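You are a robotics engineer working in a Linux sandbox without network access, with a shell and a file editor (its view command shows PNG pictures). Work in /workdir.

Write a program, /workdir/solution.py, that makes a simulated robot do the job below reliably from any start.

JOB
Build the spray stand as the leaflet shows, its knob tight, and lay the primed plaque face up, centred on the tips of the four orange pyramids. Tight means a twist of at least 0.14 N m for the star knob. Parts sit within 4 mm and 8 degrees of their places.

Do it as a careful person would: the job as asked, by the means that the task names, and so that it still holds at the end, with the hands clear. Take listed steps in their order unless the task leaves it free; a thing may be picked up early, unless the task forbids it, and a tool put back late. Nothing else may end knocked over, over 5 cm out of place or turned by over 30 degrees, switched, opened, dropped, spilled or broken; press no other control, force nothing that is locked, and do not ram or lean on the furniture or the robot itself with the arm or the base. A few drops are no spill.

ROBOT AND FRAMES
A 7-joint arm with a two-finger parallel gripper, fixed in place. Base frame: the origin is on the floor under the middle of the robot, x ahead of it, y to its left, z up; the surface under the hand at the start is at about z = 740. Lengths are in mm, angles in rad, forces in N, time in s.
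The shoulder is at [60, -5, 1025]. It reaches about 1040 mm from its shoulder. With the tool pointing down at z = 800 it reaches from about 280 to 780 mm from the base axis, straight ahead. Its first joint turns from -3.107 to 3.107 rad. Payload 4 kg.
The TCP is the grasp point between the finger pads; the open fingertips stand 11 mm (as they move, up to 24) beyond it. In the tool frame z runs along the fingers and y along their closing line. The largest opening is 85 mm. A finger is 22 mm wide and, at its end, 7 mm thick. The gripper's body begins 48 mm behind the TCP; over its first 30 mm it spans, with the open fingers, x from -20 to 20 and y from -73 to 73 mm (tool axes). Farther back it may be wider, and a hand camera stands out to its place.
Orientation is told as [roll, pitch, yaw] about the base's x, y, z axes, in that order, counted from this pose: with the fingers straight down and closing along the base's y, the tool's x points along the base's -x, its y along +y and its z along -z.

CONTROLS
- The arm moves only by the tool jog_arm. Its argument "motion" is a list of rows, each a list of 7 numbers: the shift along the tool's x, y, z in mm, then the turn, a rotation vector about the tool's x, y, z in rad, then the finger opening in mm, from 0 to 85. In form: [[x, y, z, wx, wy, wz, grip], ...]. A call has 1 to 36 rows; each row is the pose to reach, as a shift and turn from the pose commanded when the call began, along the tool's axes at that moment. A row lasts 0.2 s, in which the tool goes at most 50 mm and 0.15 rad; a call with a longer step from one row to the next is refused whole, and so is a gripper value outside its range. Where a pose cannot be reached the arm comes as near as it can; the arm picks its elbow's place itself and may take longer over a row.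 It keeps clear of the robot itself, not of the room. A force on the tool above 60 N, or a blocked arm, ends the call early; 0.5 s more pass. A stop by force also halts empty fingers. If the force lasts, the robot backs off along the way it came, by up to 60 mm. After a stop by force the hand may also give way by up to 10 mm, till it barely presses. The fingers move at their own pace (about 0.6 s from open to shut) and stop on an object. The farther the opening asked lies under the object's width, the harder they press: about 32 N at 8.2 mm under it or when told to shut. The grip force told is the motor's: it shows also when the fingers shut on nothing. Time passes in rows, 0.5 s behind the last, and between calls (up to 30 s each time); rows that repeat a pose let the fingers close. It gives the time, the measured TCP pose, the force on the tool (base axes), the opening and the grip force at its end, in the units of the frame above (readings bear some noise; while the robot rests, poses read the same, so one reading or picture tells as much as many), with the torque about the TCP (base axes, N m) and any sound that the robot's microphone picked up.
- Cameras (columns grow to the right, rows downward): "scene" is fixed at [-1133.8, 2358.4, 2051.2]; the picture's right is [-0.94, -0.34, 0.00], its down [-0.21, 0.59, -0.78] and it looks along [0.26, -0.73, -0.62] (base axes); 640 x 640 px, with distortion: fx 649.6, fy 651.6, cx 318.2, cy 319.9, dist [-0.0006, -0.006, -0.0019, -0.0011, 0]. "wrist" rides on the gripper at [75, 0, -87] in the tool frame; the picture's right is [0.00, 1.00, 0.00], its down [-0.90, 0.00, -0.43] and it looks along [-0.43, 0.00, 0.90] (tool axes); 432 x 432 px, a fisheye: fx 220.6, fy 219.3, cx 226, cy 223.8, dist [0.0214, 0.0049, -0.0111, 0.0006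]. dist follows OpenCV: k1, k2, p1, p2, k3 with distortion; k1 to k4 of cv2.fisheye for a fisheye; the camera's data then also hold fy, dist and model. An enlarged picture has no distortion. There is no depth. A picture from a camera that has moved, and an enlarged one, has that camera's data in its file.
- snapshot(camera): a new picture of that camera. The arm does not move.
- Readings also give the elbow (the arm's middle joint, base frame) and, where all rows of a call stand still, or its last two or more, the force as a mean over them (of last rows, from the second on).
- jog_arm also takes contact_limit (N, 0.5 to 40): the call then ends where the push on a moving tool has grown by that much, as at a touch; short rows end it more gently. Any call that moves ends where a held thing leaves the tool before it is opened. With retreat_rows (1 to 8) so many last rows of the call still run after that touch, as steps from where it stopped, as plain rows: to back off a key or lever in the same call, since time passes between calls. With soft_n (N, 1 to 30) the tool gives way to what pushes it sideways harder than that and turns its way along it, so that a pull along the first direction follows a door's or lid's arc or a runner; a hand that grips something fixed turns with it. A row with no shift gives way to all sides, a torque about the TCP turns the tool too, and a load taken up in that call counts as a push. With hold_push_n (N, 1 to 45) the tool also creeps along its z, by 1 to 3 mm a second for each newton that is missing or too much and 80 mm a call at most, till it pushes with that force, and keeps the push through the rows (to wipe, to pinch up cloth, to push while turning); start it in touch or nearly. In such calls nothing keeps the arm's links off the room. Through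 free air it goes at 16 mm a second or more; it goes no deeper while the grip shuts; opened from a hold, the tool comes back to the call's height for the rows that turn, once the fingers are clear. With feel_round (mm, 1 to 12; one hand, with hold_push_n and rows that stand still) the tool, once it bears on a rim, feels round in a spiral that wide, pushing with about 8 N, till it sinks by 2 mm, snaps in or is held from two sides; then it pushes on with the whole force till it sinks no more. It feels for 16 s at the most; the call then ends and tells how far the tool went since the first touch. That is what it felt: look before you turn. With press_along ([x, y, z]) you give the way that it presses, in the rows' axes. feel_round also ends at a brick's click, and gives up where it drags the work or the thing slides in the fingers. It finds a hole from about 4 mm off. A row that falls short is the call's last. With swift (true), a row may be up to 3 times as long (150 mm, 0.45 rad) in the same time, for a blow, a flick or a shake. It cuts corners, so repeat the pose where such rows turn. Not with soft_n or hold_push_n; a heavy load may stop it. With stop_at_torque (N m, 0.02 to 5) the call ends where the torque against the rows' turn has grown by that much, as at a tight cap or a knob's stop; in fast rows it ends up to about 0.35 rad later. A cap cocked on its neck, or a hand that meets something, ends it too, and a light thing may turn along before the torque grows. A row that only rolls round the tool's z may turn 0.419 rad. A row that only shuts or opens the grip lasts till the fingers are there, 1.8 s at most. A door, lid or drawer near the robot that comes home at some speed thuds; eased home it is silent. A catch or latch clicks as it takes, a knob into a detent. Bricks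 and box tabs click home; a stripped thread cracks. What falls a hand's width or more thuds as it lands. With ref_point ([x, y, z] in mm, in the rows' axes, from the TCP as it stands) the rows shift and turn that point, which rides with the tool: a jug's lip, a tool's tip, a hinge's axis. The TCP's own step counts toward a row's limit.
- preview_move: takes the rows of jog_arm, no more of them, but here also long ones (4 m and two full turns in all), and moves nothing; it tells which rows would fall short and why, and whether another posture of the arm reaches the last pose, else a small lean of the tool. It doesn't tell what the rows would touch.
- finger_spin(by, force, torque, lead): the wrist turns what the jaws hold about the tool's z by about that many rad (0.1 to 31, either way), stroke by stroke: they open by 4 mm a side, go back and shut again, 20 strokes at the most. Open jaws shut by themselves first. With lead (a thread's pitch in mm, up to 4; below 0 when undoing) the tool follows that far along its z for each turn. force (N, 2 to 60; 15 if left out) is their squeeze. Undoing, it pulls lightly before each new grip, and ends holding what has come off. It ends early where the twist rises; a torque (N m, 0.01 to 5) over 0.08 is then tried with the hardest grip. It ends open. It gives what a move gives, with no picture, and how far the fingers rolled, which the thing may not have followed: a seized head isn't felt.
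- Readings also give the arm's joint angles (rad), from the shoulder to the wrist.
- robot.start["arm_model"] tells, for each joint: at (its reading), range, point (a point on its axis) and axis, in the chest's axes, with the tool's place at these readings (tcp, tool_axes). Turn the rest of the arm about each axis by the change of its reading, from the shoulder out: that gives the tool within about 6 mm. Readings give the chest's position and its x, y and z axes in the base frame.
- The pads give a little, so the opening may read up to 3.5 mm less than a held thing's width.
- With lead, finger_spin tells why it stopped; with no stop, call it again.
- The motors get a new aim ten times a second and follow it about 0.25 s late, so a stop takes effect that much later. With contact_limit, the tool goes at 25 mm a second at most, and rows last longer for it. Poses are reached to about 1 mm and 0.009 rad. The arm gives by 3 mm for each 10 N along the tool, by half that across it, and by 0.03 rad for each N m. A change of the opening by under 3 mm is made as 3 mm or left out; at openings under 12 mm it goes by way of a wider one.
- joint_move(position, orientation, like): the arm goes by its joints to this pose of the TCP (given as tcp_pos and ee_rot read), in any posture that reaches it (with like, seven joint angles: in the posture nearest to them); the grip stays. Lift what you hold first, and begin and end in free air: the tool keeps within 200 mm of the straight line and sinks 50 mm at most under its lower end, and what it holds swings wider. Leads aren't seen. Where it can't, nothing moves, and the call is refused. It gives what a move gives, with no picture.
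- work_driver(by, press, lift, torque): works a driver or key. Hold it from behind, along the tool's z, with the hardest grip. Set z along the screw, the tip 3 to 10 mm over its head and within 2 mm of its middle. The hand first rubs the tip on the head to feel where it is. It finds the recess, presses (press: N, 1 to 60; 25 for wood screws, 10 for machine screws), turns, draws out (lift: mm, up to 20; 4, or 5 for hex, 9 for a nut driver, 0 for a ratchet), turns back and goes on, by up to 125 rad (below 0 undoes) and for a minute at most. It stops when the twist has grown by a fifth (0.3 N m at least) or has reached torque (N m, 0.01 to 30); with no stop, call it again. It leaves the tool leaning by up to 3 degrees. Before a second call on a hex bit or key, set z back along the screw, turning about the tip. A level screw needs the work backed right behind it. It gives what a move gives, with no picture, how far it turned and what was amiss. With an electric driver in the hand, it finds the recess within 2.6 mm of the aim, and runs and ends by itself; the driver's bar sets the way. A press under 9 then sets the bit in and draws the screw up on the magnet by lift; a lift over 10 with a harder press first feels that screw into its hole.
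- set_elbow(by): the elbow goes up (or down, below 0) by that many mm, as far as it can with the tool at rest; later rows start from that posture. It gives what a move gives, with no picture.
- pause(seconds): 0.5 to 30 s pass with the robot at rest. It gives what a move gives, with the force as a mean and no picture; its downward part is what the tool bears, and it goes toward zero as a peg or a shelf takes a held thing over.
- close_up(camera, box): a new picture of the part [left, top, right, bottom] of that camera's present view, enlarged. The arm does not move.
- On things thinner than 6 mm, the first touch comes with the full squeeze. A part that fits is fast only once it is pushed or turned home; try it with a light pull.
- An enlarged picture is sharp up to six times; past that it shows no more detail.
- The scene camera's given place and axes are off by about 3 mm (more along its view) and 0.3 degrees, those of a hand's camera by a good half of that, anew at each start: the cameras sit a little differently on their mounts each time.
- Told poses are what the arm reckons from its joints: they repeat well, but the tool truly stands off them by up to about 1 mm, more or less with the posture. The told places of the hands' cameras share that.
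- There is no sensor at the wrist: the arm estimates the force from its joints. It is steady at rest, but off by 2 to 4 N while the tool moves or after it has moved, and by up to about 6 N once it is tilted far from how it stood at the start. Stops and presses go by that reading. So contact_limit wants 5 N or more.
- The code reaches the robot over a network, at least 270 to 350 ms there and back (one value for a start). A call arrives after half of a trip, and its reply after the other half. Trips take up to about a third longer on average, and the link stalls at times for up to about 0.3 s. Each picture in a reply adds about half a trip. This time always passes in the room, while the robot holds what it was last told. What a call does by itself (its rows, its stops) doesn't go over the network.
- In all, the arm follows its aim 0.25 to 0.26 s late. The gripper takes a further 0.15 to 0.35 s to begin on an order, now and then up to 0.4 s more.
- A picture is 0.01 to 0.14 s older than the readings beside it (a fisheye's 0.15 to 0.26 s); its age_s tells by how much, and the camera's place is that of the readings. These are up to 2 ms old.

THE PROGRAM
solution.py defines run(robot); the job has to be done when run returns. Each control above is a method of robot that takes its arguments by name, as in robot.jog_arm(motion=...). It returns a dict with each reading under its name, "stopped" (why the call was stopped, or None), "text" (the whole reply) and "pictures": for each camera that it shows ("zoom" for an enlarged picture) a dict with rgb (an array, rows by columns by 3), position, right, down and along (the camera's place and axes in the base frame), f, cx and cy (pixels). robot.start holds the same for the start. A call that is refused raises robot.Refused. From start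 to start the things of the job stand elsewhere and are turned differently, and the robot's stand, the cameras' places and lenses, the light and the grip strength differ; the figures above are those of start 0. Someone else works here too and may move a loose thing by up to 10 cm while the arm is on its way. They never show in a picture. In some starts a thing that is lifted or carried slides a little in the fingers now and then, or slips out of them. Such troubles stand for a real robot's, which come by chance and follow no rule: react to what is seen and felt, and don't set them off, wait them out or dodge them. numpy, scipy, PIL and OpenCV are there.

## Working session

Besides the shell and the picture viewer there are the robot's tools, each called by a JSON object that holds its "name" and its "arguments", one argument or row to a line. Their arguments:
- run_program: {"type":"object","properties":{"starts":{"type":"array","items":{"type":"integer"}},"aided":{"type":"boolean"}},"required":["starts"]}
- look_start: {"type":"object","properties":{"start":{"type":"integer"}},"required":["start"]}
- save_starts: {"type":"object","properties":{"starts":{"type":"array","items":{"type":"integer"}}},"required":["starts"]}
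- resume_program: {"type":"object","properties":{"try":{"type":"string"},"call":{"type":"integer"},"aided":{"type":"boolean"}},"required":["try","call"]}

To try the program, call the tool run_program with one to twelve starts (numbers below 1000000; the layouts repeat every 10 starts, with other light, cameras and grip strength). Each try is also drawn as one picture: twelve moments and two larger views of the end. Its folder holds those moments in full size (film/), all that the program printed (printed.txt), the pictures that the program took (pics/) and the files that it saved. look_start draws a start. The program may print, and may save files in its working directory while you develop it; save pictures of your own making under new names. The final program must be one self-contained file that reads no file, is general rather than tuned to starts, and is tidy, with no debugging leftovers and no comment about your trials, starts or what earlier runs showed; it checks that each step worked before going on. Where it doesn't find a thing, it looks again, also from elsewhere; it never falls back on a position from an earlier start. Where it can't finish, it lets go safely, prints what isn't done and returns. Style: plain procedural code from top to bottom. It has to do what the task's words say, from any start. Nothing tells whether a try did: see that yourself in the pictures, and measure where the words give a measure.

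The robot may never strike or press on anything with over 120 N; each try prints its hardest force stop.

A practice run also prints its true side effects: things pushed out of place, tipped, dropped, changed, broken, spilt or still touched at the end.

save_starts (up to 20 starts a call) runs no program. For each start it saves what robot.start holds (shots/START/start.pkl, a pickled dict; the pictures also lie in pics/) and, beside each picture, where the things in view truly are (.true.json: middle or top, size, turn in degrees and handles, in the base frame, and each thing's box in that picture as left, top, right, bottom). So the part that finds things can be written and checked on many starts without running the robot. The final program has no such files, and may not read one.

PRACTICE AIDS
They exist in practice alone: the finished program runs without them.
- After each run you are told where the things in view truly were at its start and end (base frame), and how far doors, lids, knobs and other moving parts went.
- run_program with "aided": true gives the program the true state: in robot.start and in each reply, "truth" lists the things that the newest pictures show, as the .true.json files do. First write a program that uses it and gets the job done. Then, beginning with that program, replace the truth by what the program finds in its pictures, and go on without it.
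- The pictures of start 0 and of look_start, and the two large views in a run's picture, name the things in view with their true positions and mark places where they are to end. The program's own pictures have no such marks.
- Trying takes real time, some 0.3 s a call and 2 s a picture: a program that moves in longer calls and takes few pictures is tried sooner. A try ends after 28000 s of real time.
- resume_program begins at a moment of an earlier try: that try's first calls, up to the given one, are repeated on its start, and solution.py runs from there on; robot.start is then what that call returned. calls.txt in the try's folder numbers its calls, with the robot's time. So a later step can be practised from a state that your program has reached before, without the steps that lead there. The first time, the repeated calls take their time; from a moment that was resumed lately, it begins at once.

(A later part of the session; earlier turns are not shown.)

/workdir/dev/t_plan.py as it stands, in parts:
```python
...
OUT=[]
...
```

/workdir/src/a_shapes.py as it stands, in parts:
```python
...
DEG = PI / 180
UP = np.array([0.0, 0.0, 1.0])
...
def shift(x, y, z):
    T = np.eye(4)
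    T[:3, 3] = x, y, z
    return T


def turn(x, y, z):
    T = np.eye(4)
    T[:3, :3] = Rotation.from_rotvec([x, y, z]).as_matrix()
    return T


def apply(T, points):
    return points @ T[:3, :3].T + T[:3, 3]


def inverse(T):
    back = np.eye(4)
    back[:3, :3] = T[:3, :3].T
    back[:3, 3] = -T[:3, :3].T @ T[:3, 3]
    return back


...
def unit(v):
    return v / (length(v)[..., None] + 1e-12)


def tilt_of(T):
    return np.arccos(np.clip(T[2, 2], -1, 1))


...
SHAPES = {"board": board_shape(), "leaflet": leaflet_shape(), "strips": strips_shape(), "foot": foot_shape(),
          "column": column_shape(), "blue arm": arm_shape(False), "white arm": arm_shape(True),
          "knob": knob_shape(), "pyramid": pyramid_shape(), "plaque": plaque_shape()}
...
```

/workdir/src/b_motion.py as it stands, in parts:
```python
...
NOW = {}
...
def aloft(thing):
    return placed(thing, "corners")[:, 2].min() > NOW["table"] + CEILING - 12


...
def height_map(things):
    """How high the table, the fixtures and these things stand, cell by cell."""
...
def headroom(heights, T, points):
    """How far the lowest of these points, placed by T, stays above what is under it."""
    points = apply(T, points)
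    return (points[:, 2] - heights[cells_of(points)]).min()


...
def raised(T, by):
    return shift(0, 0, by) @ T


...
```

```bash
cd /workdir && cat dev/t_plan.py dev/t_fuzz.py dev/x_resume.py dev/x_drop.py dev/trace.py dev/build.sh dev/drops.sh dev/lib.py; ls runs | tail -40; ls runs/030_start59/state*
```

```text
exec(open('/workdir/dev/lib.py').read())
D=calibrated()
def setup(d):
    b=[t for t in d['truth'] if t['kind']=='board'][0]; B=shift(*b['centre'][:2],755)@turn(0,0,b['yaw']*DEG)
    NOW.update(table=740.,board=B,held=None,misses=[],fixtures=[{"kind": "board", "pose": B},{"kind": "leaflet", "pose": B @ shift(0, 190, -15)}],things=[])
    for c in d['close']:
        T=true_pose(c['truth'],c['kind'])
        if c['truth']['tilt']: T=locate(SHAPES[c['kind']],c['guess'],c['views'],[])[0]
        NOW['things'].append(dict(kind=c['kind'],pose=T,known=True))
    NOW['stand']=all_of('foot'); NOW['bare']=from_above(d['survey'],'wood',0)>0.5
    NOW['fixtures'].append(dict(kind='strips',pose=all_of('plaque')[0]['pose']))
def show(tag,w): return '%s %.1f'%(tag,w['cost'])+('' if w['cost']==np.inf else ' l%d'%w['lean'])
OUT=[]
def take(thing,way): OUT.append(show(thing['kind'][:3],way)); NOW['taken']=thing
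def set_down(goal,in_dish=False):
    t=NOW['taken']; t['pose']=goal
    if 0.1<tilt_of(goal)<0.6: t['pose']=shift(*goal[:3,3])@turn(0,0,yaw_of(goal)); t['pose']=raised(t['pose'],-headroom(height_map([]),t['pose'],SHAPES[t['kind']]['corners']))
    if not aloft(t) and t['kind']!='column' or t['kind']=='column' and apart(goal,place_of('column'))[0]>60: OUT[-1]='PARK '+OUT[-1]+str(apply(inverse(NOW['board']),goal[:3,3]).round().astype(int).tolist()).replace(' ','')
def push(t,a,b):
    run=(b-a)[:3,3]; OUT.append('PUSH %s %s tilt%.0f'%(t['kind'][:3],(NOW['board'][:3,:3].T@run).round().astype(int)[:2],np.arccos(-a[2,2])/DEG)); t['pose']=shift(*run-10*unit(run))@t['pose']
    gap=headroom(height_map([]),t['pose'],SHAPES[t['kind']]['corners']); t['pose']=raised(t['pose'],-gap*(gap<20))
def mount(k):
    t=all_of(k)[0]; set_down(fetch(t,[place_of(k)@turn(0,0,a*DEG) for a in ((0,20,40) if k=='knob' else (0,))],upright_grip=k=='knob')); NOW['stand'].append(t)
if __name__=='__main__':
  for d in D[2:]:
    setup(d); OUT.clear(); t0=time.time()
    for k in PLACES:
        if 'arm' in k: clear_room()
        mount(k)
    set_pyramids(); lay_plaque()
    print(d['name'][-2:],' | '.join(OUT),'%.0fs'%(time.time()-t0))
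exec(open('/workdir/dev/t_plan.py').read().split("if __name__")[0])
import copy
rng=np.random.default_rng(int(sys.argv[2]) if len(sys.argv)>2 else 0)
def collides(t):
    sk=placed(t,'skin')
    for o in others(t)+NOW['fixtures']:
        p=apply(inverse(o['pose']),sk)
        for pl in SHAPES[o['kind']]['solids']:
            if ((p@pl[:,:3].T+pl[:,3]).max(1)<-0.8).any(): return True
        q=apply(inverse(t['pose']),placed(o,'skin'))
        for pl in SHAPES[t['kind']]['solids']:
            if ((q@pl[:,:3].T+pl[:,3]).max(1)<-0.8).any(): return True
    return False
def scatter(t,up,where):
    sh=SHAPES[t['kind']]; F=NOW['stand'][0]['pose']
    for _ in range(500):
        if where=='dish':
            dish=dishes(NOW['stand'][2:4])[rng.integers(4)]; a=rng.uniform(0,7); p=dish[:3,3]+rng.uniform(0,20)*np.array([np.cos(a),np.sin(a),0]); z=dish[2,3]
        else:
            a=rng.uniform(0,2*PI); p=F[:3,3]+rng.uniform(70,170)*np.array([np.cos(a),np.sin(a),0]); z=755
            if not -150<apply(inverse(NOW["board"]),p)[1]<80: continue
        T=with_up(sh,np.array(up),rng.uniform(0,7),p); t['pose']=raised(T,z-apply(T,sh['corners'])[:,2].min())
        if not collides(t): return True
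case=sys.argv[1]
kind,rest,where=case.split(',')
fails=0;n=0
for d in D[2:]:
    setup(d)
    for k in PLACES:
        if k==kind: break
        if 'arm' in k: clear_room()
        mount(k)
    base=copy.deepcopy([(t['pose'],t['known']) for t in NOW['things']])
    for rep in range(2):
        for t,(p,k) in zip(NOW['things'],base): t['pose'],t['known']=p,k
        t=all_of(kind)[0]
        if not scatter(t,SHAPES[kind]['rests'][int(rest)],where): continue
        OUT.clear(); t0=time.time(); at=apply(inverse(NOW['board']),placed(t,'middle'))-apply(inverse(NOW['board']),NOW['stand'][0]['pose'][:3,3]); n+=1
        try:
            goals=[place_of(kind)@turn(0,0,a*DEG) for a in ((0,20,40) if kind=='knob' else (0,))] if kind!='pyramid' else dishes(NOW['stand'][2:4])[:1]
            set_down(fetch(t,goals,upright_grip=kind=='knob'))
            if 'PUSH' in ''.join(OUT) and rep==0: print(d['name'][-2:],at.round(),' | '.join(o.split('[')[0] if 'PARK' in o else o for o in OUT),'%.0fs'%(time.time()-t0))
        except Trouble as e:
            fails+=1; print('FAIL',d['name'][-2:],at.round(),' | '.join(o.split('[')[0] for o in OUT),e,'%.0fs'%(time.time()-t0))
print(case,'fails',fails,'of',n)


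# ---- dev: go on from a saved state
import pickle, glob
def load_state(path):
    st=pickle.load(open(path,'rb')); NOW.update(st); NOW['reply']=NOW['robot'].start
_left=do_what_is_left
def do_what_is_left():
    if not NOW['ready']:
        load_state(STATE); log('state',STATE)
        if 'hook' in globals(): hook()
    _left()
_run0=run
def run(robot):
    global STATE
    if 'STATES' in globals():
        STATE=min(STATES,key=lambda p:length(pickle.load(open(p,'rb'))['aim'][:3,3]-robot.start['tcp_pos']))
    robot.start.setdefault('pictures',{})
    robot.start['pictures']['wrist']=pickle.load(open(STATE,'rb'))['lens']
    _run0(robot)


# ---- dev: open the fingers on the way, to practise the recovery
import zlib
DROPPED=[]; RNG=[]
_jog_d=jog; _travel_d=travel; IN_TRAVEL=[False]
def travel(T,gap=None):
    IN_TRAVEL[0]=True
    try: _travel_d(T,gap)
    finally: IN_TRAVEL[0]=False
def jog(poses,gap=None,**o):
    if not RNG: RNG.append(np.random.default_rng(zlib.crc32(STATE.encode())+SEED))
    held=NOW['held']
    if IN_TRAVEL[0] and held and NOW['width']>0 and len(poses)>4 and len(DROPPED)<MOST:
        kind=held['kind']
        if DROPPED.count(kind)<PER.get(kind,1) and RNG[0].random()<CHANCE.get(kind,0):
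            DROPPED.append(kind); n=max(1,int(len(poses)*RNG[0].uniform(*WHERE)))
            _jog_d(poses[:n],gap,**o)
            log('DROP',kind,ps(held['pose']),'row',n,'of',len(poses))
            keep=NOW['held']; NOW['held']=None
            _jog_d([poses[n-1]]*2,min(85,NOW['width']+14)); 
            if kind!='pyramid' or True: _jog_d([poses[n-1]]*2,0)
            NOW['held']=keep
            check_still_held(); poses=poses[n-1:]
    return _jog_d(poses,gap,**o)


# ---- dev tracing
import pickle, time, builtins, traceback, os
LOG=open('log.txt','w'); T00=time.process_time(); COUNT=[0]; KEEP=[]
np.set_printoptions(precision=2,suppress=True,linewidth=200)
def log(*a): builtins.print('%5.0f'%NOW['reply'].get('clock',0) if 'reply' in NOW else '',*a,file=LOG,flush=True)
def print(*a): log('PRINT',*a,'[call %d]'%NOW['robot'].n); builtins.print(*a)
def ps(T): return '[%.1f %.1f %.1f | yaw %.1f tilt %.1f]'%(*T[:3,3],yaw_of(T)/DEG,tilt_of(T)/DEG)
def kind_of(shape): return next((k for k,s in SHAPES.items() if s is shape),'stand')
def overlay(view,shape,T,things=()):
    im=(255*(view['rgb'][...,::-1]/255.)**0.7).astype(np.uint8).copy(); bl=view['hand']+bodies_of(things)
    _,px,_,_=seen_edges(view,shape,T,bl); _,off,clear,_=match_edges(view,shape,T,bl,1.0)
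    hits=np.minimum(1,2*clear)*np.exp(-(off/(0.55+shape['radius']/300))**2)
    for (u,v),h in zip(px,hits): cv2.circle(im,(int(round(u*8)),int(round(v*8))),8,(0,255,0) if h>.5 else (0,0,255),-1,cv2.LINE_AA,3)
    return im
def dump(tag,shape,T,views,things,share,guess,extra=''):
    COUNT[0]+=1; name='v%03d_%s_%s'%(COUNT[0],tag,kind_of(shape).replace(' ','_'))
    if views: cv2.imwrite(name+'.jpg',np.hstack([overlay(v,shape,T,things) for v in views]))
    log(name,'share %.2f'%share,ps(T),'d',(apply(T,shape['middle'])-apply(guess,shape['middle'])).round(1),'rot',(rotvec(T@inverse(guess))/DEG).round(1),'n',len(views),extra)
    pickle.dump(dict(tag=tag,kind=kind_of(shape),T=T,guess=guess,things=[dict(t) for t in things],stand=[dict(t) for t in NOW.get('stand',[])],gap=NOW['reply']['finger_gap'],held=NOW['held'] and (NOW['held']['kind'],NOW['hold']),
        views=[{k:x for k,x in v.items() if k not in('hand','slopes','maps','colours')} for v in views]),open(name+'.pkl','wb'))
def save_state(tag):
    pickle.dump({k:v for k,v in NOW.items() if k not in ('robot','reply')},open('state_%s_%d.pkl'%(tag,NOW['robot'].n),'wb'))
_locate=locate
def locate(shape,guess,views,things):
    t=time.process_time(); T,q=_locate(shape,guess,views,things); dump('locate',shape,T,views,things,q,guess,'%.0fs'%(time.process_time()-t)); return T,q
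_fit=fit; FITS=[]
def fit(shape,T,views,*a,**k):
    r=_fit(shape,T,views,*a,**k); FITS.append((r,views)); del FITS[:-30]; return r
_seen_near=seen_near
def seen_near(shape,T,place,radius,things):
    FITS.clear(); U,q=_seen_near(shape,T,place,radius,things); dump('near',shape,U,FITS[-1][1] if FITS else [],things,q,T); return U,q
_check_hold=check_hold
def check_hold():
    FITS.clear(); H=NOW['hold']; sh=SHAPES[NOW['held']['kind']]
    try: _check_hold()
    finally:
        r,views=max(FITS,key=lambda f:f[0][2]); N=inverse(tool_pose())@r[0]
        dump('hold',sh,r[0],views,[],r[1],tool_pose()@H,'gap %.1f'%NOW['reply']['finger_gap'])
_plan=plan
def plan(thing,*a,**k):
    t=time.process_time(); w=_plan(thing,*a,**k)
    log('plan',thing['kind'],ps(thing['pose']),'cost %.2f'%w['cost'],*([] if w['cost']==np.inf else ['lean',w['lean'],'w',w['width'],w['opening'],w['release'],'goal',ps(w['goal'])]),'%.1fs'%(time.process_time()-t)); return w
_jog=jog
def jog(poses,gap=None,**o):
    r=_jog(poses,gap,**o)
    if r or o or gap is not None: log('  jog',len(poses),gap,o,'err',(tool_pose()-poses[-1])[:3,3].round(1),'F',NOW['reply']['wrist_force'],'gap',NOW['reply']['finger_gap'],r and r[:70])
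    return r
_spot=spot
def spot(kind,views,count,*a):
    r=_spot(kind,views,count,*a); log('spot',kind,[('%.2f'%s,ps(T)) for s,T in r]); return r
_find_parts=find_parts
def find_parts():
    _find_parts(); log('board',ps(NOW['board']),'table',NOW['table'],'mount',NOW['mount'][:3,3])
class Spy:
    def __init__(s,r): s.r=r; s.start=r.start; s.Refused=r.Refused; s.n=0
    def __getattr__(s,k):
        def f(**a):
            s.n+=1; r=getattr(s.r,k)(**a)
            if k=='finger_spin': log('call',s.n,'spin',a,r['tcp_pos'],r['finger_gap'],r['stopped'],[l for l in r['text'].split('\n') if 'roll' in l or 'sound' in l])
            elif 'sound' in r.get('text',''): log('call',s.n,[l for l in r['text'].split('\n') if 'sound' in l])
            if 'feel_round' in a: log('FEEL',r['text'][:400].replace('\n',' | '))
            if 'left the tool' in str(r.get('stopped')): log('SLIP at',r['tcp_pos'],'gap',r['finger_gap'],r['stopped'])
            return r
        return f
def _step(name):
    inner=globals()[name]
    def f(*a,**k):
        log('==== STEP',name,[x['kind'] if isinstance(x,dict) else x for x in a],'after call',NOW['robot'].n)
        if name not in ('park','put_down'): save_state(name)
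        return inner(*a,**k)
    globals()[name]=f
for _n in ('slip_over_post','screw_on_knob','set_pyramids','lay_plaque','park','put_down'): _step(_n)
_run=run
def run(robot):
    try: _run(Spy(robot))
    except Exception: print(traceback.format_exc()[-900:])
    log('cpu %.0f'%(time.process_time()-T00),'calls',NOW['robot'].n)
    for t in NOW['things']: log('END',t['kind'],ps(t['pose']))
#!/bin/bash
# usage: dev/build.sh [extra dev files]
cd /workdir; cat src/*.py "$@" > solution.py; python3 -c "import ast;ast.parse(open('solution.py').read())"; wc -l solution.py
#!/bin/bash
# after each DROP/SLIP: the setbacks and where the thing was found
for r in "$@"; do echo "== $r"; awk '/DROP|SLIP/{print; n=0; on=1; next} /PRINT Setback/&&!/slipped in/{print} /FEEL/{print $1,"FEEL"} on&&/locate/{ if(n++<'${N:-3}') print $1,$2,$4,$5,$6,$7,$10,$12} /STEP park/{print $1,$4,$5}' $r/log.txt | cut -c1-130; done
import sys,glob,pickle,time,os
sys.path.insert(0,'/workdir/dev')
from mont import mont
for f in sorted(glob.glob('/workdir/src/*.py')): exec(compile(open(f).read(),f,'exec'))
np.set_printoptions(precision=2,suppress=True,linewidth=170)
NAMES={'square column':'column','blue cross arm':'blue arm','white cross arm':'white arm','orange pyramid':'pyramid','primed plaque':'plaque','star knob':'knob','stand foot':'foot','spray kit board':'board'}
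def dataset():
    for f in sorted(glob.glob('/workdir/runs/01[24]_start*/data.pkl')):
        d=pickle.load(open(f,'rb')); d['name']=f.split('/')[-2]
        allv=d['fingers']+d['survey']+[v for c in d['close'] for v in c['views']]
        tr={}
        for v in allv:
            v['hand']=[(hand_shape(v['gap']),v['tool'])]
            for t in v['truth'] or []:
                if t['name'] in NAMES and not any(k[0]==t['name'] and length(np.array(k[1])-t['centre'])<5 for k in tr): tr[(t['name'],tuple(t['centre']))]=t
        d['truth']=[dict(t,kind=NAMES[t['name']]) for t in tr.values()]
        yield d
def overlay(view,shape,T,things=(),k=1,gamma=0.7):
    im=cv2.resize(view['rgb'][...,::-1],None,fx=k,fy=k,interpolation=cv2.INTER_CUBIC); im=(255*(im/255.)**gamma).astype(np.uint8)
    bl=view['hand']+bodies_of(things)
    _,px,_,_=seen_edges(view,shape,T,bl); _,off,clear,_=match_edges(view,shape,T,bl,1.0)
    hits=np.minimum(1,2*clear)*np.exp(-(off/(0.55+shape['radius']/300))**2)
    for (u,v),h in zip((px+.5)*k-.5,hits): cv2.circle(im,(int(round(u*8)),int(round(v*8))),8,(0,255,0) if h>.5 else (0,0,255),-1,cv2.LINE_AA,3)
    return im
def label(im,s): cv2.putText(im,s,(3,16),0,0.55,(0,0,0),3); cv2.putText(im,s,(3,16),0,0.55,(0,255,255),1); return im
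def calibrated():
    if os.path.exists('/tmp/cal.pkl'):
        D=pickle.load(open('/tmp/cal.pkl','rb'))
    else:
        D=list(dataset()); a=np.arange(-9,9.1,1.5)
        for d in D:
            v=dict(d['fingers'][0],hand=[]); v['pose']=v['pose'].copy(); v['pose'][:3,3]=apply(v['tool'],np.array([75,0,-88.]))
            T,q,_=best_fit(open_hand_outline(),[v['tool']@shift(*s) for s in lattice(a[1:-1],a[2:-2],a)],np.zeros((1,3)),[v],[],3,loose=np.array([9,9,9,1e-4,1e-4,1e-4]),reaches=(1.5,1,1,.7,.5))
            d['mount']=np.array([75,0,-88.])-(inverse(v['tool'])@T)[:3,3]; print(d['name'],d['mount'],q)
            for v in d['survey']+[v for c in d['close'] for v in c['views']]: v['pose'][:3,3]=apply(v['tool'],d['mount']); v.pop('hand')
            d.pop('start'); d.pop('fingers')
        pickle.dump(D,open('/tmp/cal.pkl','wb'))
    for d in D:
        for v in d['survey']+[v for c in d['close'] for v in c['views']]: v['hand']=[(hand_shape(v['gap']),v['tool'])]
    return D
def true_pose(t,kind):
    z=t['foot_top_z'][0]; T=shift(*t['centre'][:2],z+25*(kind=='column'))@turn(0,0,t['yaw']*DEG)
    return T@shift(-5.1,-3.0,0) if kind=='pyramid' else T
016_start1
017_start30
017_start32
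017_start33
017_start34
017_start35
017_start36
017_start37
017_start38
017_start39
018_start32
019_start32
020_start30
020_start34
020_start35
020_start36
020_start37
021_start36
022_start41
022_start42
022_start43
022_start48
022_start49
023_start41
024_start41
025_start41
026_start48
027_start43
028_start43
029_start48
030_start50
030_start51
030_start52
030_start53
030_start54
030_start55
030_start56
030_start57
030_start58
030_start59
runs/030_start59/state_slip_over_post_146.pkl
runs/030_start59/state_slip_over_post_190.pkl
runs/030_start59/state_slip_over_post_60.pkl
```

```bash
cd /workdir && python3 - <<'E'
s=open('dev/t_plan.py').read()
old=s[s.index("    if 0.1<tilt_of(goal)<0.6"):s.index("    if not aloft(t) and t['kind']!='column'")]
new="""    sh=SHAPES[t['kind']]; up=goal[2,:3]
    cands=[apply(tw,r) for r in sh['rests'] for tw in sh['twins']]
    rest=max(cands,key=lambda r:r@up+0.25*(r[2]>0.99))
    if rest@up<0.999:
        ax=np.cross(goal[:3,:3]@rest,UP); m=apply(goal,sh['middle'])
        t['pose']=shift(*m)@turn(*unit(ax)*np.arccos(rest@up))@shift(*-m)@goal; t['pose']=raised(t['pose'],-headroom(height_map([]),t['pose'],sh['corners']))
    if 'way' in NOW: OUT[-1]+=' tilt%.0f hand%.0f>%.0f'%(tilt_of(goal)/DEG,*[np.arccos(-(NOW['way'][k]@inverse(NOW['way']['hold']))[2,2])/DEG for k in ('start','goal')]) if tilt_of(goal)>0.05 or tilt_of(NOW['way']['start'])>0.05 else ''
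"""
s=s.replace(old,new).replace("NOW['taken']=thing","NOW['taken']=thing; NOW['way']=way")
open('dev/t_plan.py','w').write(s)
E
time python3 dev/t_plan.py 2>&1 | cut -c1-420
```

```text
20 col 1.2 l0 | PARK pyr 1.7 l0[-160,20,0] | PARK pyr 4.6 l0 tilt0 hand17>20[180,-80,0] | blu 1.2 l0 | whi 1.2 l0 | kno 0.0 l0 | pyr 2.7 l0 | pyr 0.7 l0 | pyr 1.3 l0 | pyr 0.7 l0 | pla 1.2 l15 5s
21 col 1.2 l0 | PARK pyr 0.6 l0[180,-80,0] | PARK pyr 0.4 l0[-160,20,0] | blu 1.2 l0 | whi 1.2 l0 | kno 0.3 l0 | pyr 0.9 l0 | pyr 1.4 l0 | pyr 1.3 l0 | pyr 0.7 l0 | pla 1.2 l15 4s
22 col 4.9 l50 tilt0 hand40>50 | PARK pyr 1.4 l0 tilt0 hand10>30[160,-80,0] | blu 1.2 l0 | whi 1.2 l0 | kno 0.0 l0 | pyr 0.7 l0 | pyr 0.7 l0 | pyr 1.1 l0 | pyr 0.7 l0 | pla 1.3 l15 3s
23 col 1.2 l0 | PARK pyr 0.3 l0[180,-80,0] | blu 1.2 l0 | whi 1.2 l0 | PARK kno 2.7 l15 tilt0 hand40>15[380,-240,-15] | kno 0.0 l0 | pyr 1.2 l0 | pyr 1.9 l0 | pyr 1.2 l0 | pyr 0.7 l0 | pla 1.2 l15 3s
24 col 1.2 l0 | PARK pyr 0.3 l0[160,-80,0] | blu 1.2 l0 | whi 1.2 l0 | kno 2.8 l0 tilt0 hand58>0 | pyr 1.7 l0 | pyr 1.4 l0 | pyr 1.3 l0 tilt0 hand1>20 | pyr 0.7 l0 | pla 2.8 l30 3s
25 col 3.9 l40 tilt0 hand50>40 | PARK pyr 0.3 l0[160,-60,0] | blu 1.2 l0 | whi 1.4 l0 | PARK kno 2.6 l15 tilt0 hand23>15[420,-240,-15] | kno 0.0 l0 | pyr 2.5 l0 | pyr 0.9 l0 | pyr 0.8 l0 | pyr 1.3 l0 | pla 1.0 l0 3s
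26 col 1.2 l0 | PARK pyr 0.3 l0[180,-80,0] | blu 1.2 l0 | whi 1.2 l0 | kno 3.5 l0 tilt0 hand24>0 | pyr 1.5 l0 | pyr 1.2 l0 | pyr 1.2 l0 | pyr 0.7 l0 | pla 1.2 l15 3s
27 PARK col 2.0 l90 tilt90 hand0>0[300,-280,2] | col 3.7 l40 tilt0 hand50>40 | PARK pyr 0.3 l0[-160,20,0] | PARK pyr 1.1 l0[160,-80,0] | blu 1.2 l0 | whi 1.2 l0 | kno 1.5 l0 | pyr 4.1 l-15 | pyr 0.7 l0 | pyr 1.1 l0 | pyr 0.7 l0 | pla 1.3 l15 4s
28 col 1.2 l0 | PARK pyr 0.3 l0[180,-240,-15] | blu 1.3 l0 | whi 1.4 l0 | PARK kno 1.1 l15[280,-280,-15] | kno 0.3 l0 | pyr 0.7 l0 | pyr 2.5 l0 | pyr 1.1 l0 | pyr 1.5 l0 | pla 2.8 l30 5s
29 col 1.2 l0 | PARK pyr 0.3 l0[-460,-240,-15] | PARK pyr 0.3 l0[180,-80,0] | blu 1.2 l0 | whi 1.1 l0 | PARK kno 2.6 l15[280,-240,-15] | kno 0.0 l0 | pyr 0.7 l0 | pyr 3.3 l15 | pyr 2.4 l0 tilt0 hand17>20 | pyr 1.1 l0 | pla 2.7 l15 5s
real	1m4.249s
user	1m9.885s
sys	0m2.629s
```

```bash
cd /workdir && sed -i "s/if 'PUSH' in ''.join(OUT) and rep==0:/if ('PUSH' in ''.join(OUT) or os.environ.get('V')) and rep==0:/; s/o.split('\[')\[0\] if 'PARK' in o else o/o/" dev/t_fuzz.py && (V=1 timeout 560 python3 dev/t_fuzz.py "blue arm,2,near" 0 2>&1 | cut -c1-330)
```

```text
20 [161. -21.  12.] PARK blu 5.7 l180 tilt95 hand15>70[280,-288,29] | PARK blu 2.3 l0 tilt45 hand0>45[402,-285,15] | blu 1.2 l0 3s
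21 [139. -61.  12.] PARK blu 5.7 l180 tilt95 hand15>70[263,-287,29] | PARK blu 2.3 l0 tilt45 hand0>45[402,-265,15] | blu 1.2 l0 2s
22 [139. -65.  12.] PARK blu 4.8 l180 tilt95 hand15>70[303,-287,29] | PARK blu 2.3 l0 tilt45 hand0>45[362,-285,15] | blu 1.2 l0 2s
23 [  71. -125.   12.] PARK blu 4.8 l180 tilt95 hand15>70[383,-267,29] | PARK blu 2.3 l0 tilt45 hand0>45[442,-285,15] | blu 1.2 l0 2s
24 [  35. -103.   12.] PARK blu 4.8 l180 tilt95 hand15>70[240,-268,29] | PARK blu 2.3 l0 tilt45 hand0>45[300,-285,15] | blu 1.2 l0 2s
25 [160. -32.  12.] PARK blu 5.9 l180 tilt95 hand15>70[320,-288,29] | PARK blu 2.3 l0 tilt45 hand0>45[442,-265,15] | blu 1.2 l0 2s
26 [127.  43.  12.] PARK blu 5.7 l180 tilt95 hand15>70[223,-287,29] | PARK blu 2.4 l0 tilt45 hand0>45[380,-265,15] | blu 1.2 l0 2s
27 [-157.   60.   12.] PARK blu 6.1 l180 tilt95 hand15>70[-213,-3,44] | PARK blu 2.3 l0 tilt45 hand0>45[-476,-176,15] | blu 1.2 l0 2s
28 [158.  17.  12.] PARK blu 5.2 l180 tilt95 hand15>70[220,-288,29] | PARK blu 2.4 l0 tilt45 hand0>45[160,-265,15] | blu 1.3 l0 3s
29 [164. -33.  12.] PARK blu 5.1 l180 tilt95 hand15>70[320,-288,29] | PARK blu 2.4 l0 tilt45 hand0>45[260,-265,15] | blu 1.2 l0 3s
blue arm,2,near fails 0 of 20
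```

```bash
cd /workdir && ls runs/030_start51/state* && grep -n "STEP\|SLIP\|PRINT" runs/030_start51/log.txt | head -20 | cut -c1-150; grep -n "STEP\|SLIP\|PRINT" runs/030_start59/log.txt | head -20 | cut -c1-150; cat /tmp/cfg.py
```

```text
runs/030_start51/state_slip_over_post_126.pkl
runs/030_start51/state_slip_over_post_172.pkl
runs/030_start51/state_slip_over_post_61.pkl
25:  106 ==== STEP slip_over_post ['column'] after call 61
43:  154 ==== STEP park ['pyramid'] after call 85
57:  195 ==== STEP park ['pyramid'] after call 106
72:  232 ==== STEP slip_over_post ['blue arm'] after call 126
80:  248 SLIP at [628.0, -49.7, 915.3] gap 23.6 stopped in row 17: the held thing left the tool; the commanded pose is now the measured one
81:  252 PRINT Setback: the blue arm slipped in the fingers. [call 135]
82:  252 ==== STEP put_down [] after call 135
93:  324 ==== STEP slip_over_post ['blue arm'] after call 172
94:  324 PRINT Setback: the blue arm lies upside down. [call 172]
97:  324 ==== STEP slip_over_post ['blue arm'] after call 172
98:  324 PRINT Setback: the blue arm lies upside down. [call 172]
101:  324 ==== STEP slip_over_post ['blue arm'] after call 172
102:  324 PRINT Setback: the blue arm lies upside down. [call 172]
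105:  324 ==== STEP slip_over_post ['blue arm'] after call 172
106:  324 PRINT Setback: the blue arm lies upside down. [call 172]
107:  330 PRINT Not done: the blue arm, the white arm, the knob, the pyramids, the plaque could not be put in place. [call 173]
25:  115 ==== STEP slip_over_post ['column'] after call 60
42:  162 ==== STEP park ['pyramid'] after call 84
56:  199 ==== STEP park ['pyramid'] after call 104
64:  217 SLIP at [593.5, -394.5, 829.9] gap 0.0 stopped in row 7: the held thing left the tool; the commanded pose is now the measured one
65:  219 PRINT Setback: the pyramid slipped in the fingers. [call 113]
66:  219 ==== STEP put_down [] after call 113
77:  279 ==== STEP slip_over_post ['blue arm'] after call 146
85:  295 SLIP at [441.6, -515.0, 901.9] gap 0.0 stopped in row 19: the held thing left the tool; the commanded pose is now the measured one
86:  300 PRINT Setback: the blue arm slipped in the fingers. [call 155]
87:  300 ==== STEP put_down [] after call 155
99:  374 ==== STEP slip_over_post ['blue arm'] after call 190
100:  374 PRINT Setback: the blue arm lies upside down. [call 190]
104:  374 ==== STEP slip_over_post ['blue arm'] after call 190
105:  374 PRINT Setback: the blue arm lies upside down. [call 190]
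109:  374 ==== STEP slip_over_post ['blue arm'] after call 190
110:  374 PRINT Setback: the blue arm lies upside down. [call 190]
114:  374 ==== STEP slip_over_post ['blue arm'] after call 190
115:  374 PRINT Setback: the blue arm lies upside down. [call 190]
116:  382 PRINT Not done: the blue arm, the white arm, the knob, the pyramids, the plaque could not be put in place. [call 191]

STATES=['/workdir/runs/022_start48/state_slip_over_post_61.pkl','/workdir/runs/022_start43/state_slip_over_post_66.pkl','/workdir/runs/020_start35/state_slip_over_post_65.pkl']
SEED=3; MOST=6; PER={'pyramid':2}; WHERE=(0.68,0.95)
CHANCE={'column':.7,'blue arm':.9,'white arm':.9,'knob':.9,'pyramid':.25,'plaque':0}
```

```bash
cd /workdir && cat > /tmp/cfg.py <<'E'

STATES=['/workdir/runs/030_start51/state_slip_over_post_172.pkl','/workdir/runs/030_start59/state_slip_over_post_190.pkl']
E
dev/build.sh dev/x_resume.py /tmp/cfg.py dev/trace.py; sed -n 72,93p runs/030_start51/log.txt | cut -c1-190
```

```text
1800 solution.py
  232 ==== STEP slip_over_post ['blue arm'] after call 126
  232 plan blue arm [627.0 204.5 754.6 | yaw -0.2 tilt 0.0] cost 1.20 lean 0 w 34 49 49 goal [627.5 -50.0 814.9 | yaw -45.2 tilt 0.0] 0.1s
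  240   jog 1 None {'contact_limit': 8} err [0.2 0.7 1.8] F [0.6, 0.4, -0.7] gap 48.6 None
  240 v021_near_blue_arm share 0.90 [627.2 205.4 755.0 | yaw -0.2 tilt 0.0] d [0.2 0.9 0. ] rot [-0.   0.  -0.1] n 1 
  242   jog 2 None {'contact_limit': 8} err [-0.4  1.3  2.1] F [0.4, -1.3, 1.6] gap 48.6 None
  244   jog 2 None {'contact_limit': 8} err [-0.3  1.1  1.7] F [1.3, -0.9, 0.5] gap 48.6 None
  245   jog 2 None {'contact_limit': 8} err [-0.8  0.9  1.7] F [0.8, -2.1, 1.8] gap 48.6 None
  246   jog 2 0 {} err [-0.7  1.   2.2] F [0.8, -1.6, 1.3] gap 33.8 None
  248 SLIP at [628.0, -49.7, 915.3] gap 23.6 stopped in row 17: the held thing left the tool; the commanded pose is now the measured one
  252 PRINT Setback: the blue arm slipped in the fingers. [call 135]
  252 ==== STEP put_down [] after call 135
  256   jog 2 49 {} err [0. 0. 0.] F [1.1, 0.5, 0.3] gap 48.6 None
  263 v022_locate_blue_arm share 0.13 [629.4 -46.3 829.9 | yaw 122.9 tilt 180.0] d [  1.4   3.3 -12.5] rot [126.4 127.8   0.2] n 4 8s
  277 v023_locate_blue_arm share 0.29 [640.4 -20.5 784.7 | yaw 143.6 tilt 180.0] d [12.5 29.1  3.7] rot [114.5 138.5   0.2] n 2 5s
  294 spot blue arm [('0.82', '[664.0 4.0 755.0 | yaw 120.0 tilt 0.0]'), ('0.30', '[688.0 -28.0 755.0 | yaw 130.0 tilt 0.0]'), ('0.29', '[604.0 -4.0 755.0 | yaw 75.0 tilt 0.0]')]
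  302 v024_locate_blue_arm share 0.76 [665.0 2.1 784.8 | yaw -137.5 tilt 180.0] d [ 1.  -1.9 14.3] rot [-92.1 154.6  -0. ] n 2 1s
  309 v025_locate_blue_arm share 0.88 [664.8 2.3 785.1 | yaw -58.8 tilt 179.3] d [-0.3  0.2  0.3] rot [-0.4  0.6  0. ] n 4 2s
  317 v026_locate_pyramid share 0.77 [704.8 -225.9 755.1 | yaw 15.2 tilt 0.0] d [-0.3  0.1  0.3] rot [-0.   0.   0.1] n 2 1s
  324 v027_locate_pyramid share 0.84 [557.0 104.9 754.1 | yaw -0.2 tilt 0.0] d [ 0.2  0.3 -1.7] rot [ 0. -0.  0.] n 2 1s
  324 plan pyramid [704.8 -225.9 755.1 | yaw 15.2 tilt 0.0] cost 0.50 lean 0 w 30 45 45 goal [346.6 -509.8 740.0 | yaw 29.9 tilt 0.0] 0.1s
  324 plan pyramid [557.0 104.9 754.1 | yaw -0.2 tilt 0.0] cost 0.30 lean 0 w 30 45 45 goal [387.8 310.2 740.0 | yaw -90.1 tilt 0.0] 0.1s
  324 ==== STEP slip_over_post ['blue arm'] after call 172
```

{"name": "resume_program", "arguments": {
  "try": "030_start51",
  "call": 172
}}

```text
start 51: the program ran to its end; ended at 954 s after 255 calls; force stops 0; side effects: none; picture: runs/031_start51/film.png
truly, at the start (base frame, mm): square column middle [416.0, -354.0, 765.0], turned -171.0 degrees; blue cross arm middle [627.0, 205.0, 765.0], turned 0.0 degrees; white cross arm middle [627.0, 320.0, 771.0], turned 0.0 degrees; orange pyramid middle [552.0, 108.0, 778.0], turned 120.0 degrees; orange pyramid middle [512.0, -47.0, 778.0], turned -174.0 degrees; orange pyramid middle [709.0, -222.0, 778.0], turned 15.0 degrees; orange pyramid middle [747.0, -63.0, 778.0], turned -157.0 degrees; primed plaque middle [672.0, -360.0, 784.0], turned -90.0 degrees; star knob middle [436.0, -277.0, 749.0], turned 95.0 degrees; stand foot middle [627.0, -50.0, 807.0], turned -90.0 degrees; spray kit board middle [627.0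, -50.0, 757.0], turned -90.0 degrees
truly, at the end (base frame, mm): square column middle [627.0, -50.0, 790.0], turned 135.0 degrees; blue cross arm middle [627.0, -51.0, 825.0], turned 134.0 degrees; white cross arm middle [627.0, -51.0, 831.0], turned 44.0 degrees; orange pyramid middle [679.0, 5.0, 853.0], turned 150.0 degrees; orange pyramid middle [575.0, 0.0, 853.0], turned -90.0 degrees; orange pyramid middle [685.0, -102.0, 853.0], turned 31.0 degrees; orange pyramid middle [564.0, -106.0, 853.0], turned 150.0 degrees; primed plaque middle [628.0, -50.0, 886.0], turned -90.0 degrees; star knob middle [628.0, -51.0, 856.0], turned 33.0 degrees; stand foot middle [628.0, -51.0, 807.0], turned -91.0 degrees; spray kit board middle [627.0, -50.0, 757.0], turned -90.0 degrees
Setback: the pyramid is not where it was.
Done: the stand is built, its knob is tight and the plaque lies on the pyramids.
```

```bash
cd /workdir && grep -v "  jog" runs/031_start51/log.txt | head -48 | cut -c1-180
```

```text
  325 state /workdir/runs/030_start51/state_slip_over_post_172.pkl
  325 plan pyramid [704.8 -225.9 755.1 | yaw 15.2 tilt 0.0] cost 0.50 lean 0 w 30 45 45 goal [346.6 -509.8 740.0 | yaw 29.9 tilt 0.0] 0.4s
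  325 plan pyramid [557.0 104.9 754.1 | yaw -0.2 tilt 0.0] cost 0.30 lean 0 w 30 45 45 goal [387.8 310.2 740.0 | yaw -60.1 tilt 0.0] 0.1s
  325 ==== STEP slip_over_post ['blue arm'] after call 0
  325 plan blue arm [664.8 2.3 785.1 | yaw -58.8 tilt 179.3] cost inf 0.6s
  325 ==== STEP park ['blue arm'] after call 0
  325 plan blue arm [664.8 2.3 785.1 | yaw -58.8 tilt 179.3] cost inf 0.1s
  325 plan blue arm [664.8 2.3 785.1 | yaw -58.8 tilt 179.3] cost inf 0.1s
  325 plan blue arm [664.8 2.3 785.1 | yaw -58.8 tilt 179.3] cost 5.58 lean 180 w 36 51 51 goal [400.8 333.1 783.7 | yaw 67.4 tilt 95.0] 0.2s
  334 v001_near_blue_arm share 0.88 [665.0 2.9 785.1 | yaw 121.2 tilt 179.3] d [ 0.3  0.6 -0. ] rot [-0. -0.  0.] n 2 
  350 v002_hold_blue_arm share 0.82 [402.6 332.3 811.1 | yaw 65.1 tilt 96.0] d [ 0.8 -0.8  0.4] rot [ 0.1  1.1 -1.5] n 2 gap 35.0
  368 v003_locate_blue_arm share 0.17 [391.9 346.1 794.2 | yaw 71.4 tilt 90.0] d [-23.3  18.5  11. ] rot [ 62.1 163.5   0.3] n 4 6s
  386 spot blue arm [('0.36', '[328.0 296.0 755.0 | yaw 90.0 tilt 0.0]'), ('0.29', '[288.0 308.0 755.0 | yaw 60.0 tilt 0.0]'), ('0.26', '[368.0 308.0 755.0 | yaw 120.0 tilt 0.0]')]
  397 v004_locate_blue_arm share 0.89 [303.7 307.5 739.4 | yaw 81.0 tilt 0.0] d [-24.3  11.5 -15.7] rot [-0.  0. -9.] n 4 2s
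  406 v005_locate_blue_arm share 0.89 [303.9 307.7 739.4 | yaw 81.0 tilt 0.0] d [ 0.2  0.1 -0. ] rot [-0. -0.  0.] n 4 3s
  406 plan blue arm [303.9 307.7 739.4 | yaw 81.0 tilt 0.0] cost 1.60 lean 0 w 34 49 49 goal [627.5 -50.0 814.9 | yaw 134.8 tilt 0.0] 0.1s
  414 v006_near_blue_arm share 0.89 [303.9 308.4 740.0 | yaw -99.2 tilt 0.0] d [-0.   0.7  0. ] rot [-0.   0.  -0.1] n 1 
  430 v007_hold_blue_arm share 0.91 [626.5 -50.7 875.7 | yaw 134.6 tilt 0.6] d [-0.2  0.3 -0.3] rot [ 0.   0.3 -0.1] n 4 gap 33.8
  430 v008_near_stand share 0.77 [626.9 -49.9 754.9 | yaw -89.7 tilt 0.0] d [-0.6  0.1 -0. ] rot [-0.  -0.   0.4] n 2 
  449 v009_locate_blue_arm share 0.74 [626.3 -50.0 814.4 | yaw 134.7 tilt 0.0] d [-0.7 -0.2 -0.7] rot [-0.1 -0.1  0.1] n 4 3s
  449 plan pyramid [704.8 -225.9 755.1 | yaw 15.2 tilt 0.0] cost 0.50 lean 0 w 30 45 45 goal [346.6 -509.8 740.0 | yaw 29.9 tilt 0.0] 0.1s
  449 plan pyramid [557.0 104.9 754.1 | yaw -0.2 tilt 0.0] cost 0.30 lean 0 w 30 45 45 goal [387.8 310.2 740.0 | yaw -60.1 tilt 0.0] 0.1s
  449 ==== STEP slip_over_post ['white arm'] after call 73
  449 plan white arm [627.1 319.5 755.0 | yaw -0.2 tilt 0.0] cost 1.20 lean 0 w 34 49 49 goal [627.5 -50.0 814.9 | yaw 44.8 tilt 0.0] 0.1s
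  459 v010_near_white_arm share 0.89 [626.9 320.3 755.0 | yaw -0.2 tilt 0.0] d [-0.2  0.8  0. ] rot [-0.  0. -0.] n 1 
  474 v011_hold_white_arm share 0.90 [626.3 -51.2 867.7 | yaw 44.2 tilt 0.6] d [-0.  -0.3  0.3] rot [-0.3  0.4 -0.1] n 2 gap 33.8
  474 v012_near_stand share 0.84 [626.4 -51.1 754.9 | yaw -90.3 tilt 0.0] d [-1.1 -1.1  0. ] rot [-0.   0.  -0.1] n 2 
  492 v013_locate_white_arm share 0.83 [627.0 -51.1 815.0 | yaw 44.4 tilt 0.0] d [ 0.2 -0.4 -0.6] rot [-0.2 -0.   0. ] n 4 3s
  492 ==== STEP screw_on_knob [] after call 100
  492 plan knob [436.1 -277.1 740.8 | yaw -25.9 tilt 0.0] cost 0.34 lean 0 w 34.5 49.5 49.5 goal [627.5 -50.0 846.9 | yaw 89.8 tilt 0.0] 0.4s
  502 v014_near_knob share 0.83 [436.3 -277.1 740.8 | yaw 154.4 tilt 0.0] d [ 0.2 -0.  -0. ] rot [-0.  -0.   0.3] n 1 
  516 v015_hold_knob share 0.83 [626.9 -50.3 876.6 | yaw 90.2 tilt 0.5] d [-0.2  0.6 -0.6] rot [-0.5  0.   0.6] n 1 gap 34.6
  516 v016_near_stand share 0.84 [626.8 -49.5 754.9 | yaw -90.3 tilt 0.0] d [-0.7  0.5  0. ] rot [ 0.   0.  -0.1] n 1 
  523 FEEL clock: 539.8 | tcp_pos: [627.9, -51.8, 883.5] | ee_rot: [-0.019, -0.017, 1.834] | wrist_force: [3.1, -4.8, 3.0] | mean force: [0.05, -1.11, 7.89] | moment: [0.25, -0.05,
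  540 call 119 spin {'by': 25, 'force': 15, 'torque': 0.25, 'lead': 1.25} [627.9, -50.6, 881.7] 51.7 None ['fingers rolled: 14.835']
  605 call 120 spin {'by': 25, 'force': 15, 'torque': 0.25, 'lead': 1.25} [628.4, -50.2, 879.0] 51.7 None ['fingers rolled: 12.392']
  667 call 121 spin {'by': 25, 'force': 15, 'torque': 0.25, 'lead': 1.25} [627.8, -50.3, 878.3] 52.1 the twist at the wrist rose to the torque asked for ['fingers rolled: 10.105']
  742 v017_locate_knob share 0.80 [627.4 -50.4 847.5 | yaw 152.2 tilt 0.0] d [-0.  -0.2 -1.6] rot [0.6 1.2 5.6] n 2 1s
  749 v018_locate_blue_arm share 0.75 [627.0 -50.7 814.4 | yaw 133.9 tilt 0.0] d [-0.5 -0.7 -0.5] rot [-0.  -0.  -0.9] n 4 3s
  759 v019_locate_white_arm share 0.87 [627.3 -50.6 814.6 | yaw 43.6 tilt 0.0] d [-0.2 -0.6 -0.3] rot [ 0.  -0.  -0.8] n 4 3s
  759 ==== STEP set_pyramids [] after call 139
  759 plan pyramid [704.8 -225.9 755.1 | yaw 15.2 tilt 0.0] cost 1.12 lean 0 w 31 46 46 goal [682.5 -108.4 829.4 | yaw 29.8 tilt 0.0] 0.4s
  769 v020_near_pyramid share 0.87 [705.7 -225.2 755.1 | yaw 15.1 tilt 0.0] d [0.8 0.7 0. ] rot [ 0.   0.  -0.1] n 1 
  780 v021_hold_pyramid share 0.79 [681.8 -108.4 855.5 | yaw 29.9 tilt 0.7] d [-0.6  0.4  0. ] rot [-0.6 -0.2  0.1] n 1 gap 31.2
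  780 v022_near_stand share 0.79 [627.6 -49.5 754.9 | yaw -89.9 tilt 0.0] d [0.1 0.5 0. ] rot [-0.  -0.   0.2] n 1 
  793 v023_locate_pyramid share 0.85 [682.1 -107.4 830.1 | yaw 30.3 tilt 0.0] d [-0.7  0.5 -0.1] rot [0.2 0.1 0.4] n 2 1s
  793 plan pyramid [557.0 104.9 754.1 | yaw -0.2 tilt 0.0] cost 0.70 lean 0 w 30 45 45 goal [685.2 4.6 829.6 | yaw -90.2 tilt 0.0] 0.1s
  800 v024_near_pyramid share 0.86 [556.7 106.0 755.0 | yaw -120.4 tilt 0.0] d [-0.4  1.1  0. ] rot [-0.  -0.  -0.1] n 1 
```

View /workdir/runs/031_start51/film.png

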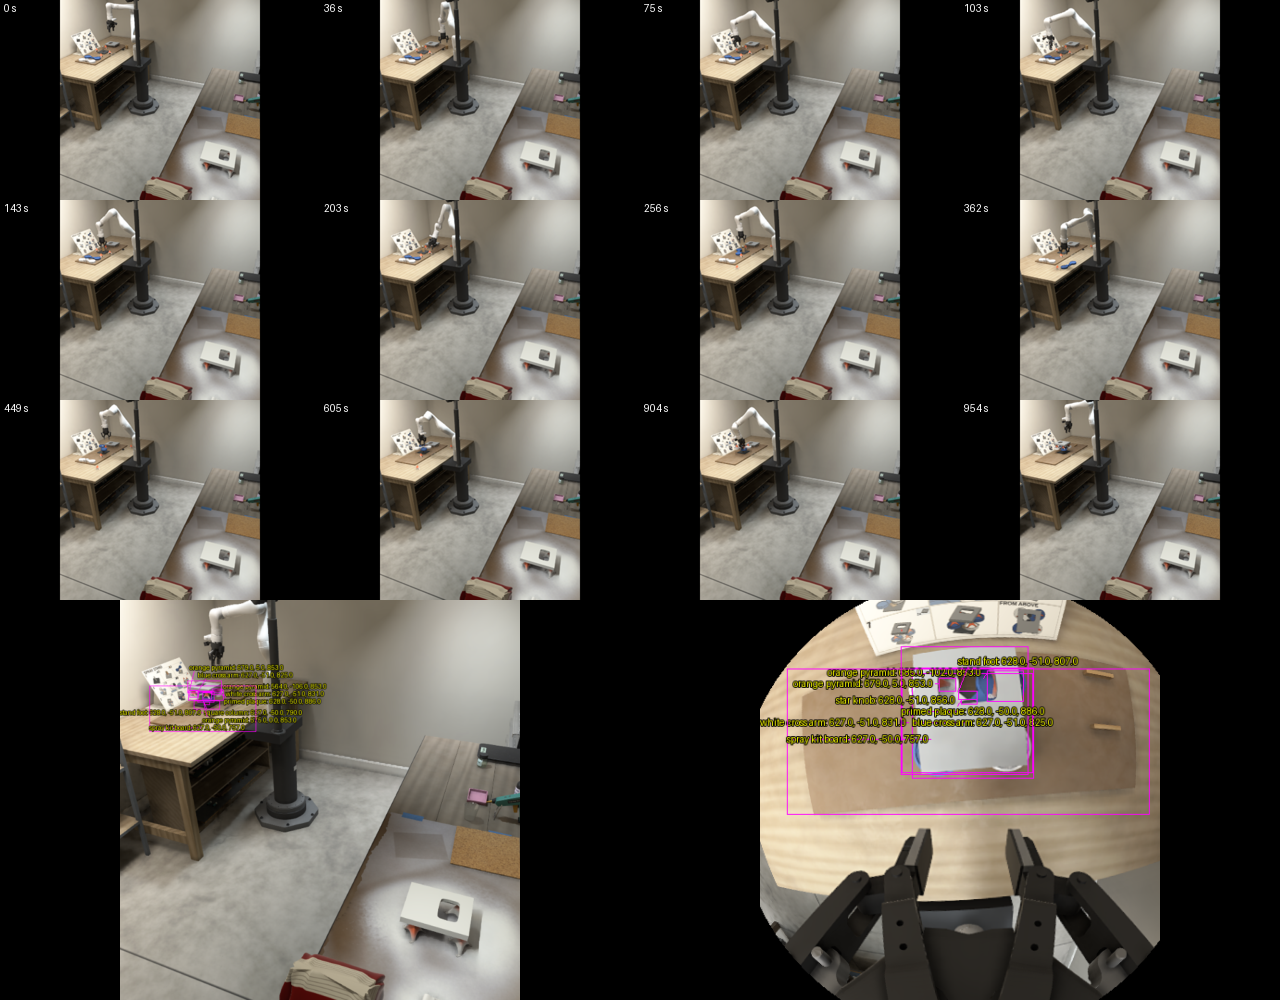

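```bash
cd /workdir && awk '$1>=334 && $1<=368' runs/031_start51/log.txt | cut -c1-200; sed -n 172,200p runs/031_start51/calls.txt | cut -c1-150; python3 -c "
import cv2,numpy as np
a=cv2.imread('runs/031_start51/v002_hold_blue_arm.jpg');b=cv2.imread('runs/031_start51/v003_locate_blue_arm.jpg')
w=max(a.shape[1],b.shape[1]); im=np.vstack([np.pad(x,((0,0),(0,w-x.shape[1]),(0,0))) for x in (a,b)]); cv2.imwrite('/tmp/v.png',cv2.resize(im,None,fx=1400/w,fy=1400/w))"
```

```text
  334   jog 1 None {'contact_limit': 8} err [-0.3 -1.5 -0.7] F [-0.3, -1.1, 1.3] gap 51.7 None
  334 v001_near_blue_arm share 0.88 [665.0 2.9 785.1 | yaw 121.2 tilt 179.3] d [ 0.3  0.6 -0. ] rot [-0. -0.  0.] n 2 
  336   jog 2 None {'contact_limit': 8} err [-0.1 -1.5 -0.4] F [0.8, -0.9, 1.3] gap 51.7 None
  338   jog 2 None {'contact_limit': 8} err [ 0.2 -0.9 -0.3] F [1.6, -1.4, 2.0] gap 51.7 None
  339   jog 2 None {'contact_limit': 8} err [-0.1 -1.1 -0.5] F [0.2, 0.1, 0.4] gap 51.7 None
  341   jog 2 0 {} err [-0. -1.  0.] F [0.9, -0.6, 1.0] gap 35.7 None
  350 v002_hold_blue_arm share 0.82 [402.6 332.3 811.1 | yaw 65.1 tilt 96.0] d [ 0.8 -0.8  0.4] rot [ 0.1  1.1 -1.5] n 2 gap 35.0
  352   jog 2 None {'contact_limit': 6} err [ 0.9 -0.1  0.7] F [1.6, -0.8, 1.0] gap 35.0 None
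  353   jog 1 None {'contact_limit': 6} err [ 1.  -0.3  0.6] F [2.4, -0.7, 1.2] gap 35.0 None
  354   jog 1 None {'contact_limit': 6} err [ 1.3 -0.3  0.9] F [2.4, -1.2, 2.2] gap 35.0 None
  356   jog 2 51 {} err [ 1.2 -0.3  0.5] F [2.2, -1.6, 2.9] gap 51.7 None
  368 v003_locate_blue_arm share 0.17 [391.9 346.1 794.2 | yaw 71.4 tilt 90.0] d [-23.3  18.5  11. ] rot [ 62.1 163.5   0.3] n 4 6s
172 324.8 s close_up
173 331.8 s jog_arm
174 333.5 s jog_arm
175 333.9 s close_up
176 334.4 s close_up
177 336.0 s jog_arm
178 337.5 s jog_arm
179 338.8 s jog_arm
180 340.6 s jog_arm
181 342.0 s jog_arm
182 347.1 s jog_arm
183 349.6 s jog_arm
184 349.9 s close_up
185 350.4 s close_up
186 352.0 s jog_arm
187 353.1 s jog_arm
188 354.1 s jog_arm
189 355.7 s jog_arm
190 357.3 s jog_arm
191 362.3 s jog_arm
192 364.3 s jog_arm
193 364.6 s close_up
194 365.0 s close_up
195 367.8 s jog_arm
196 368.1 s close_up
197 368.6 s close_up
198 378.9 s jog_arm
199 379.2 s snapshot
200 382.4 s jog_arm
```

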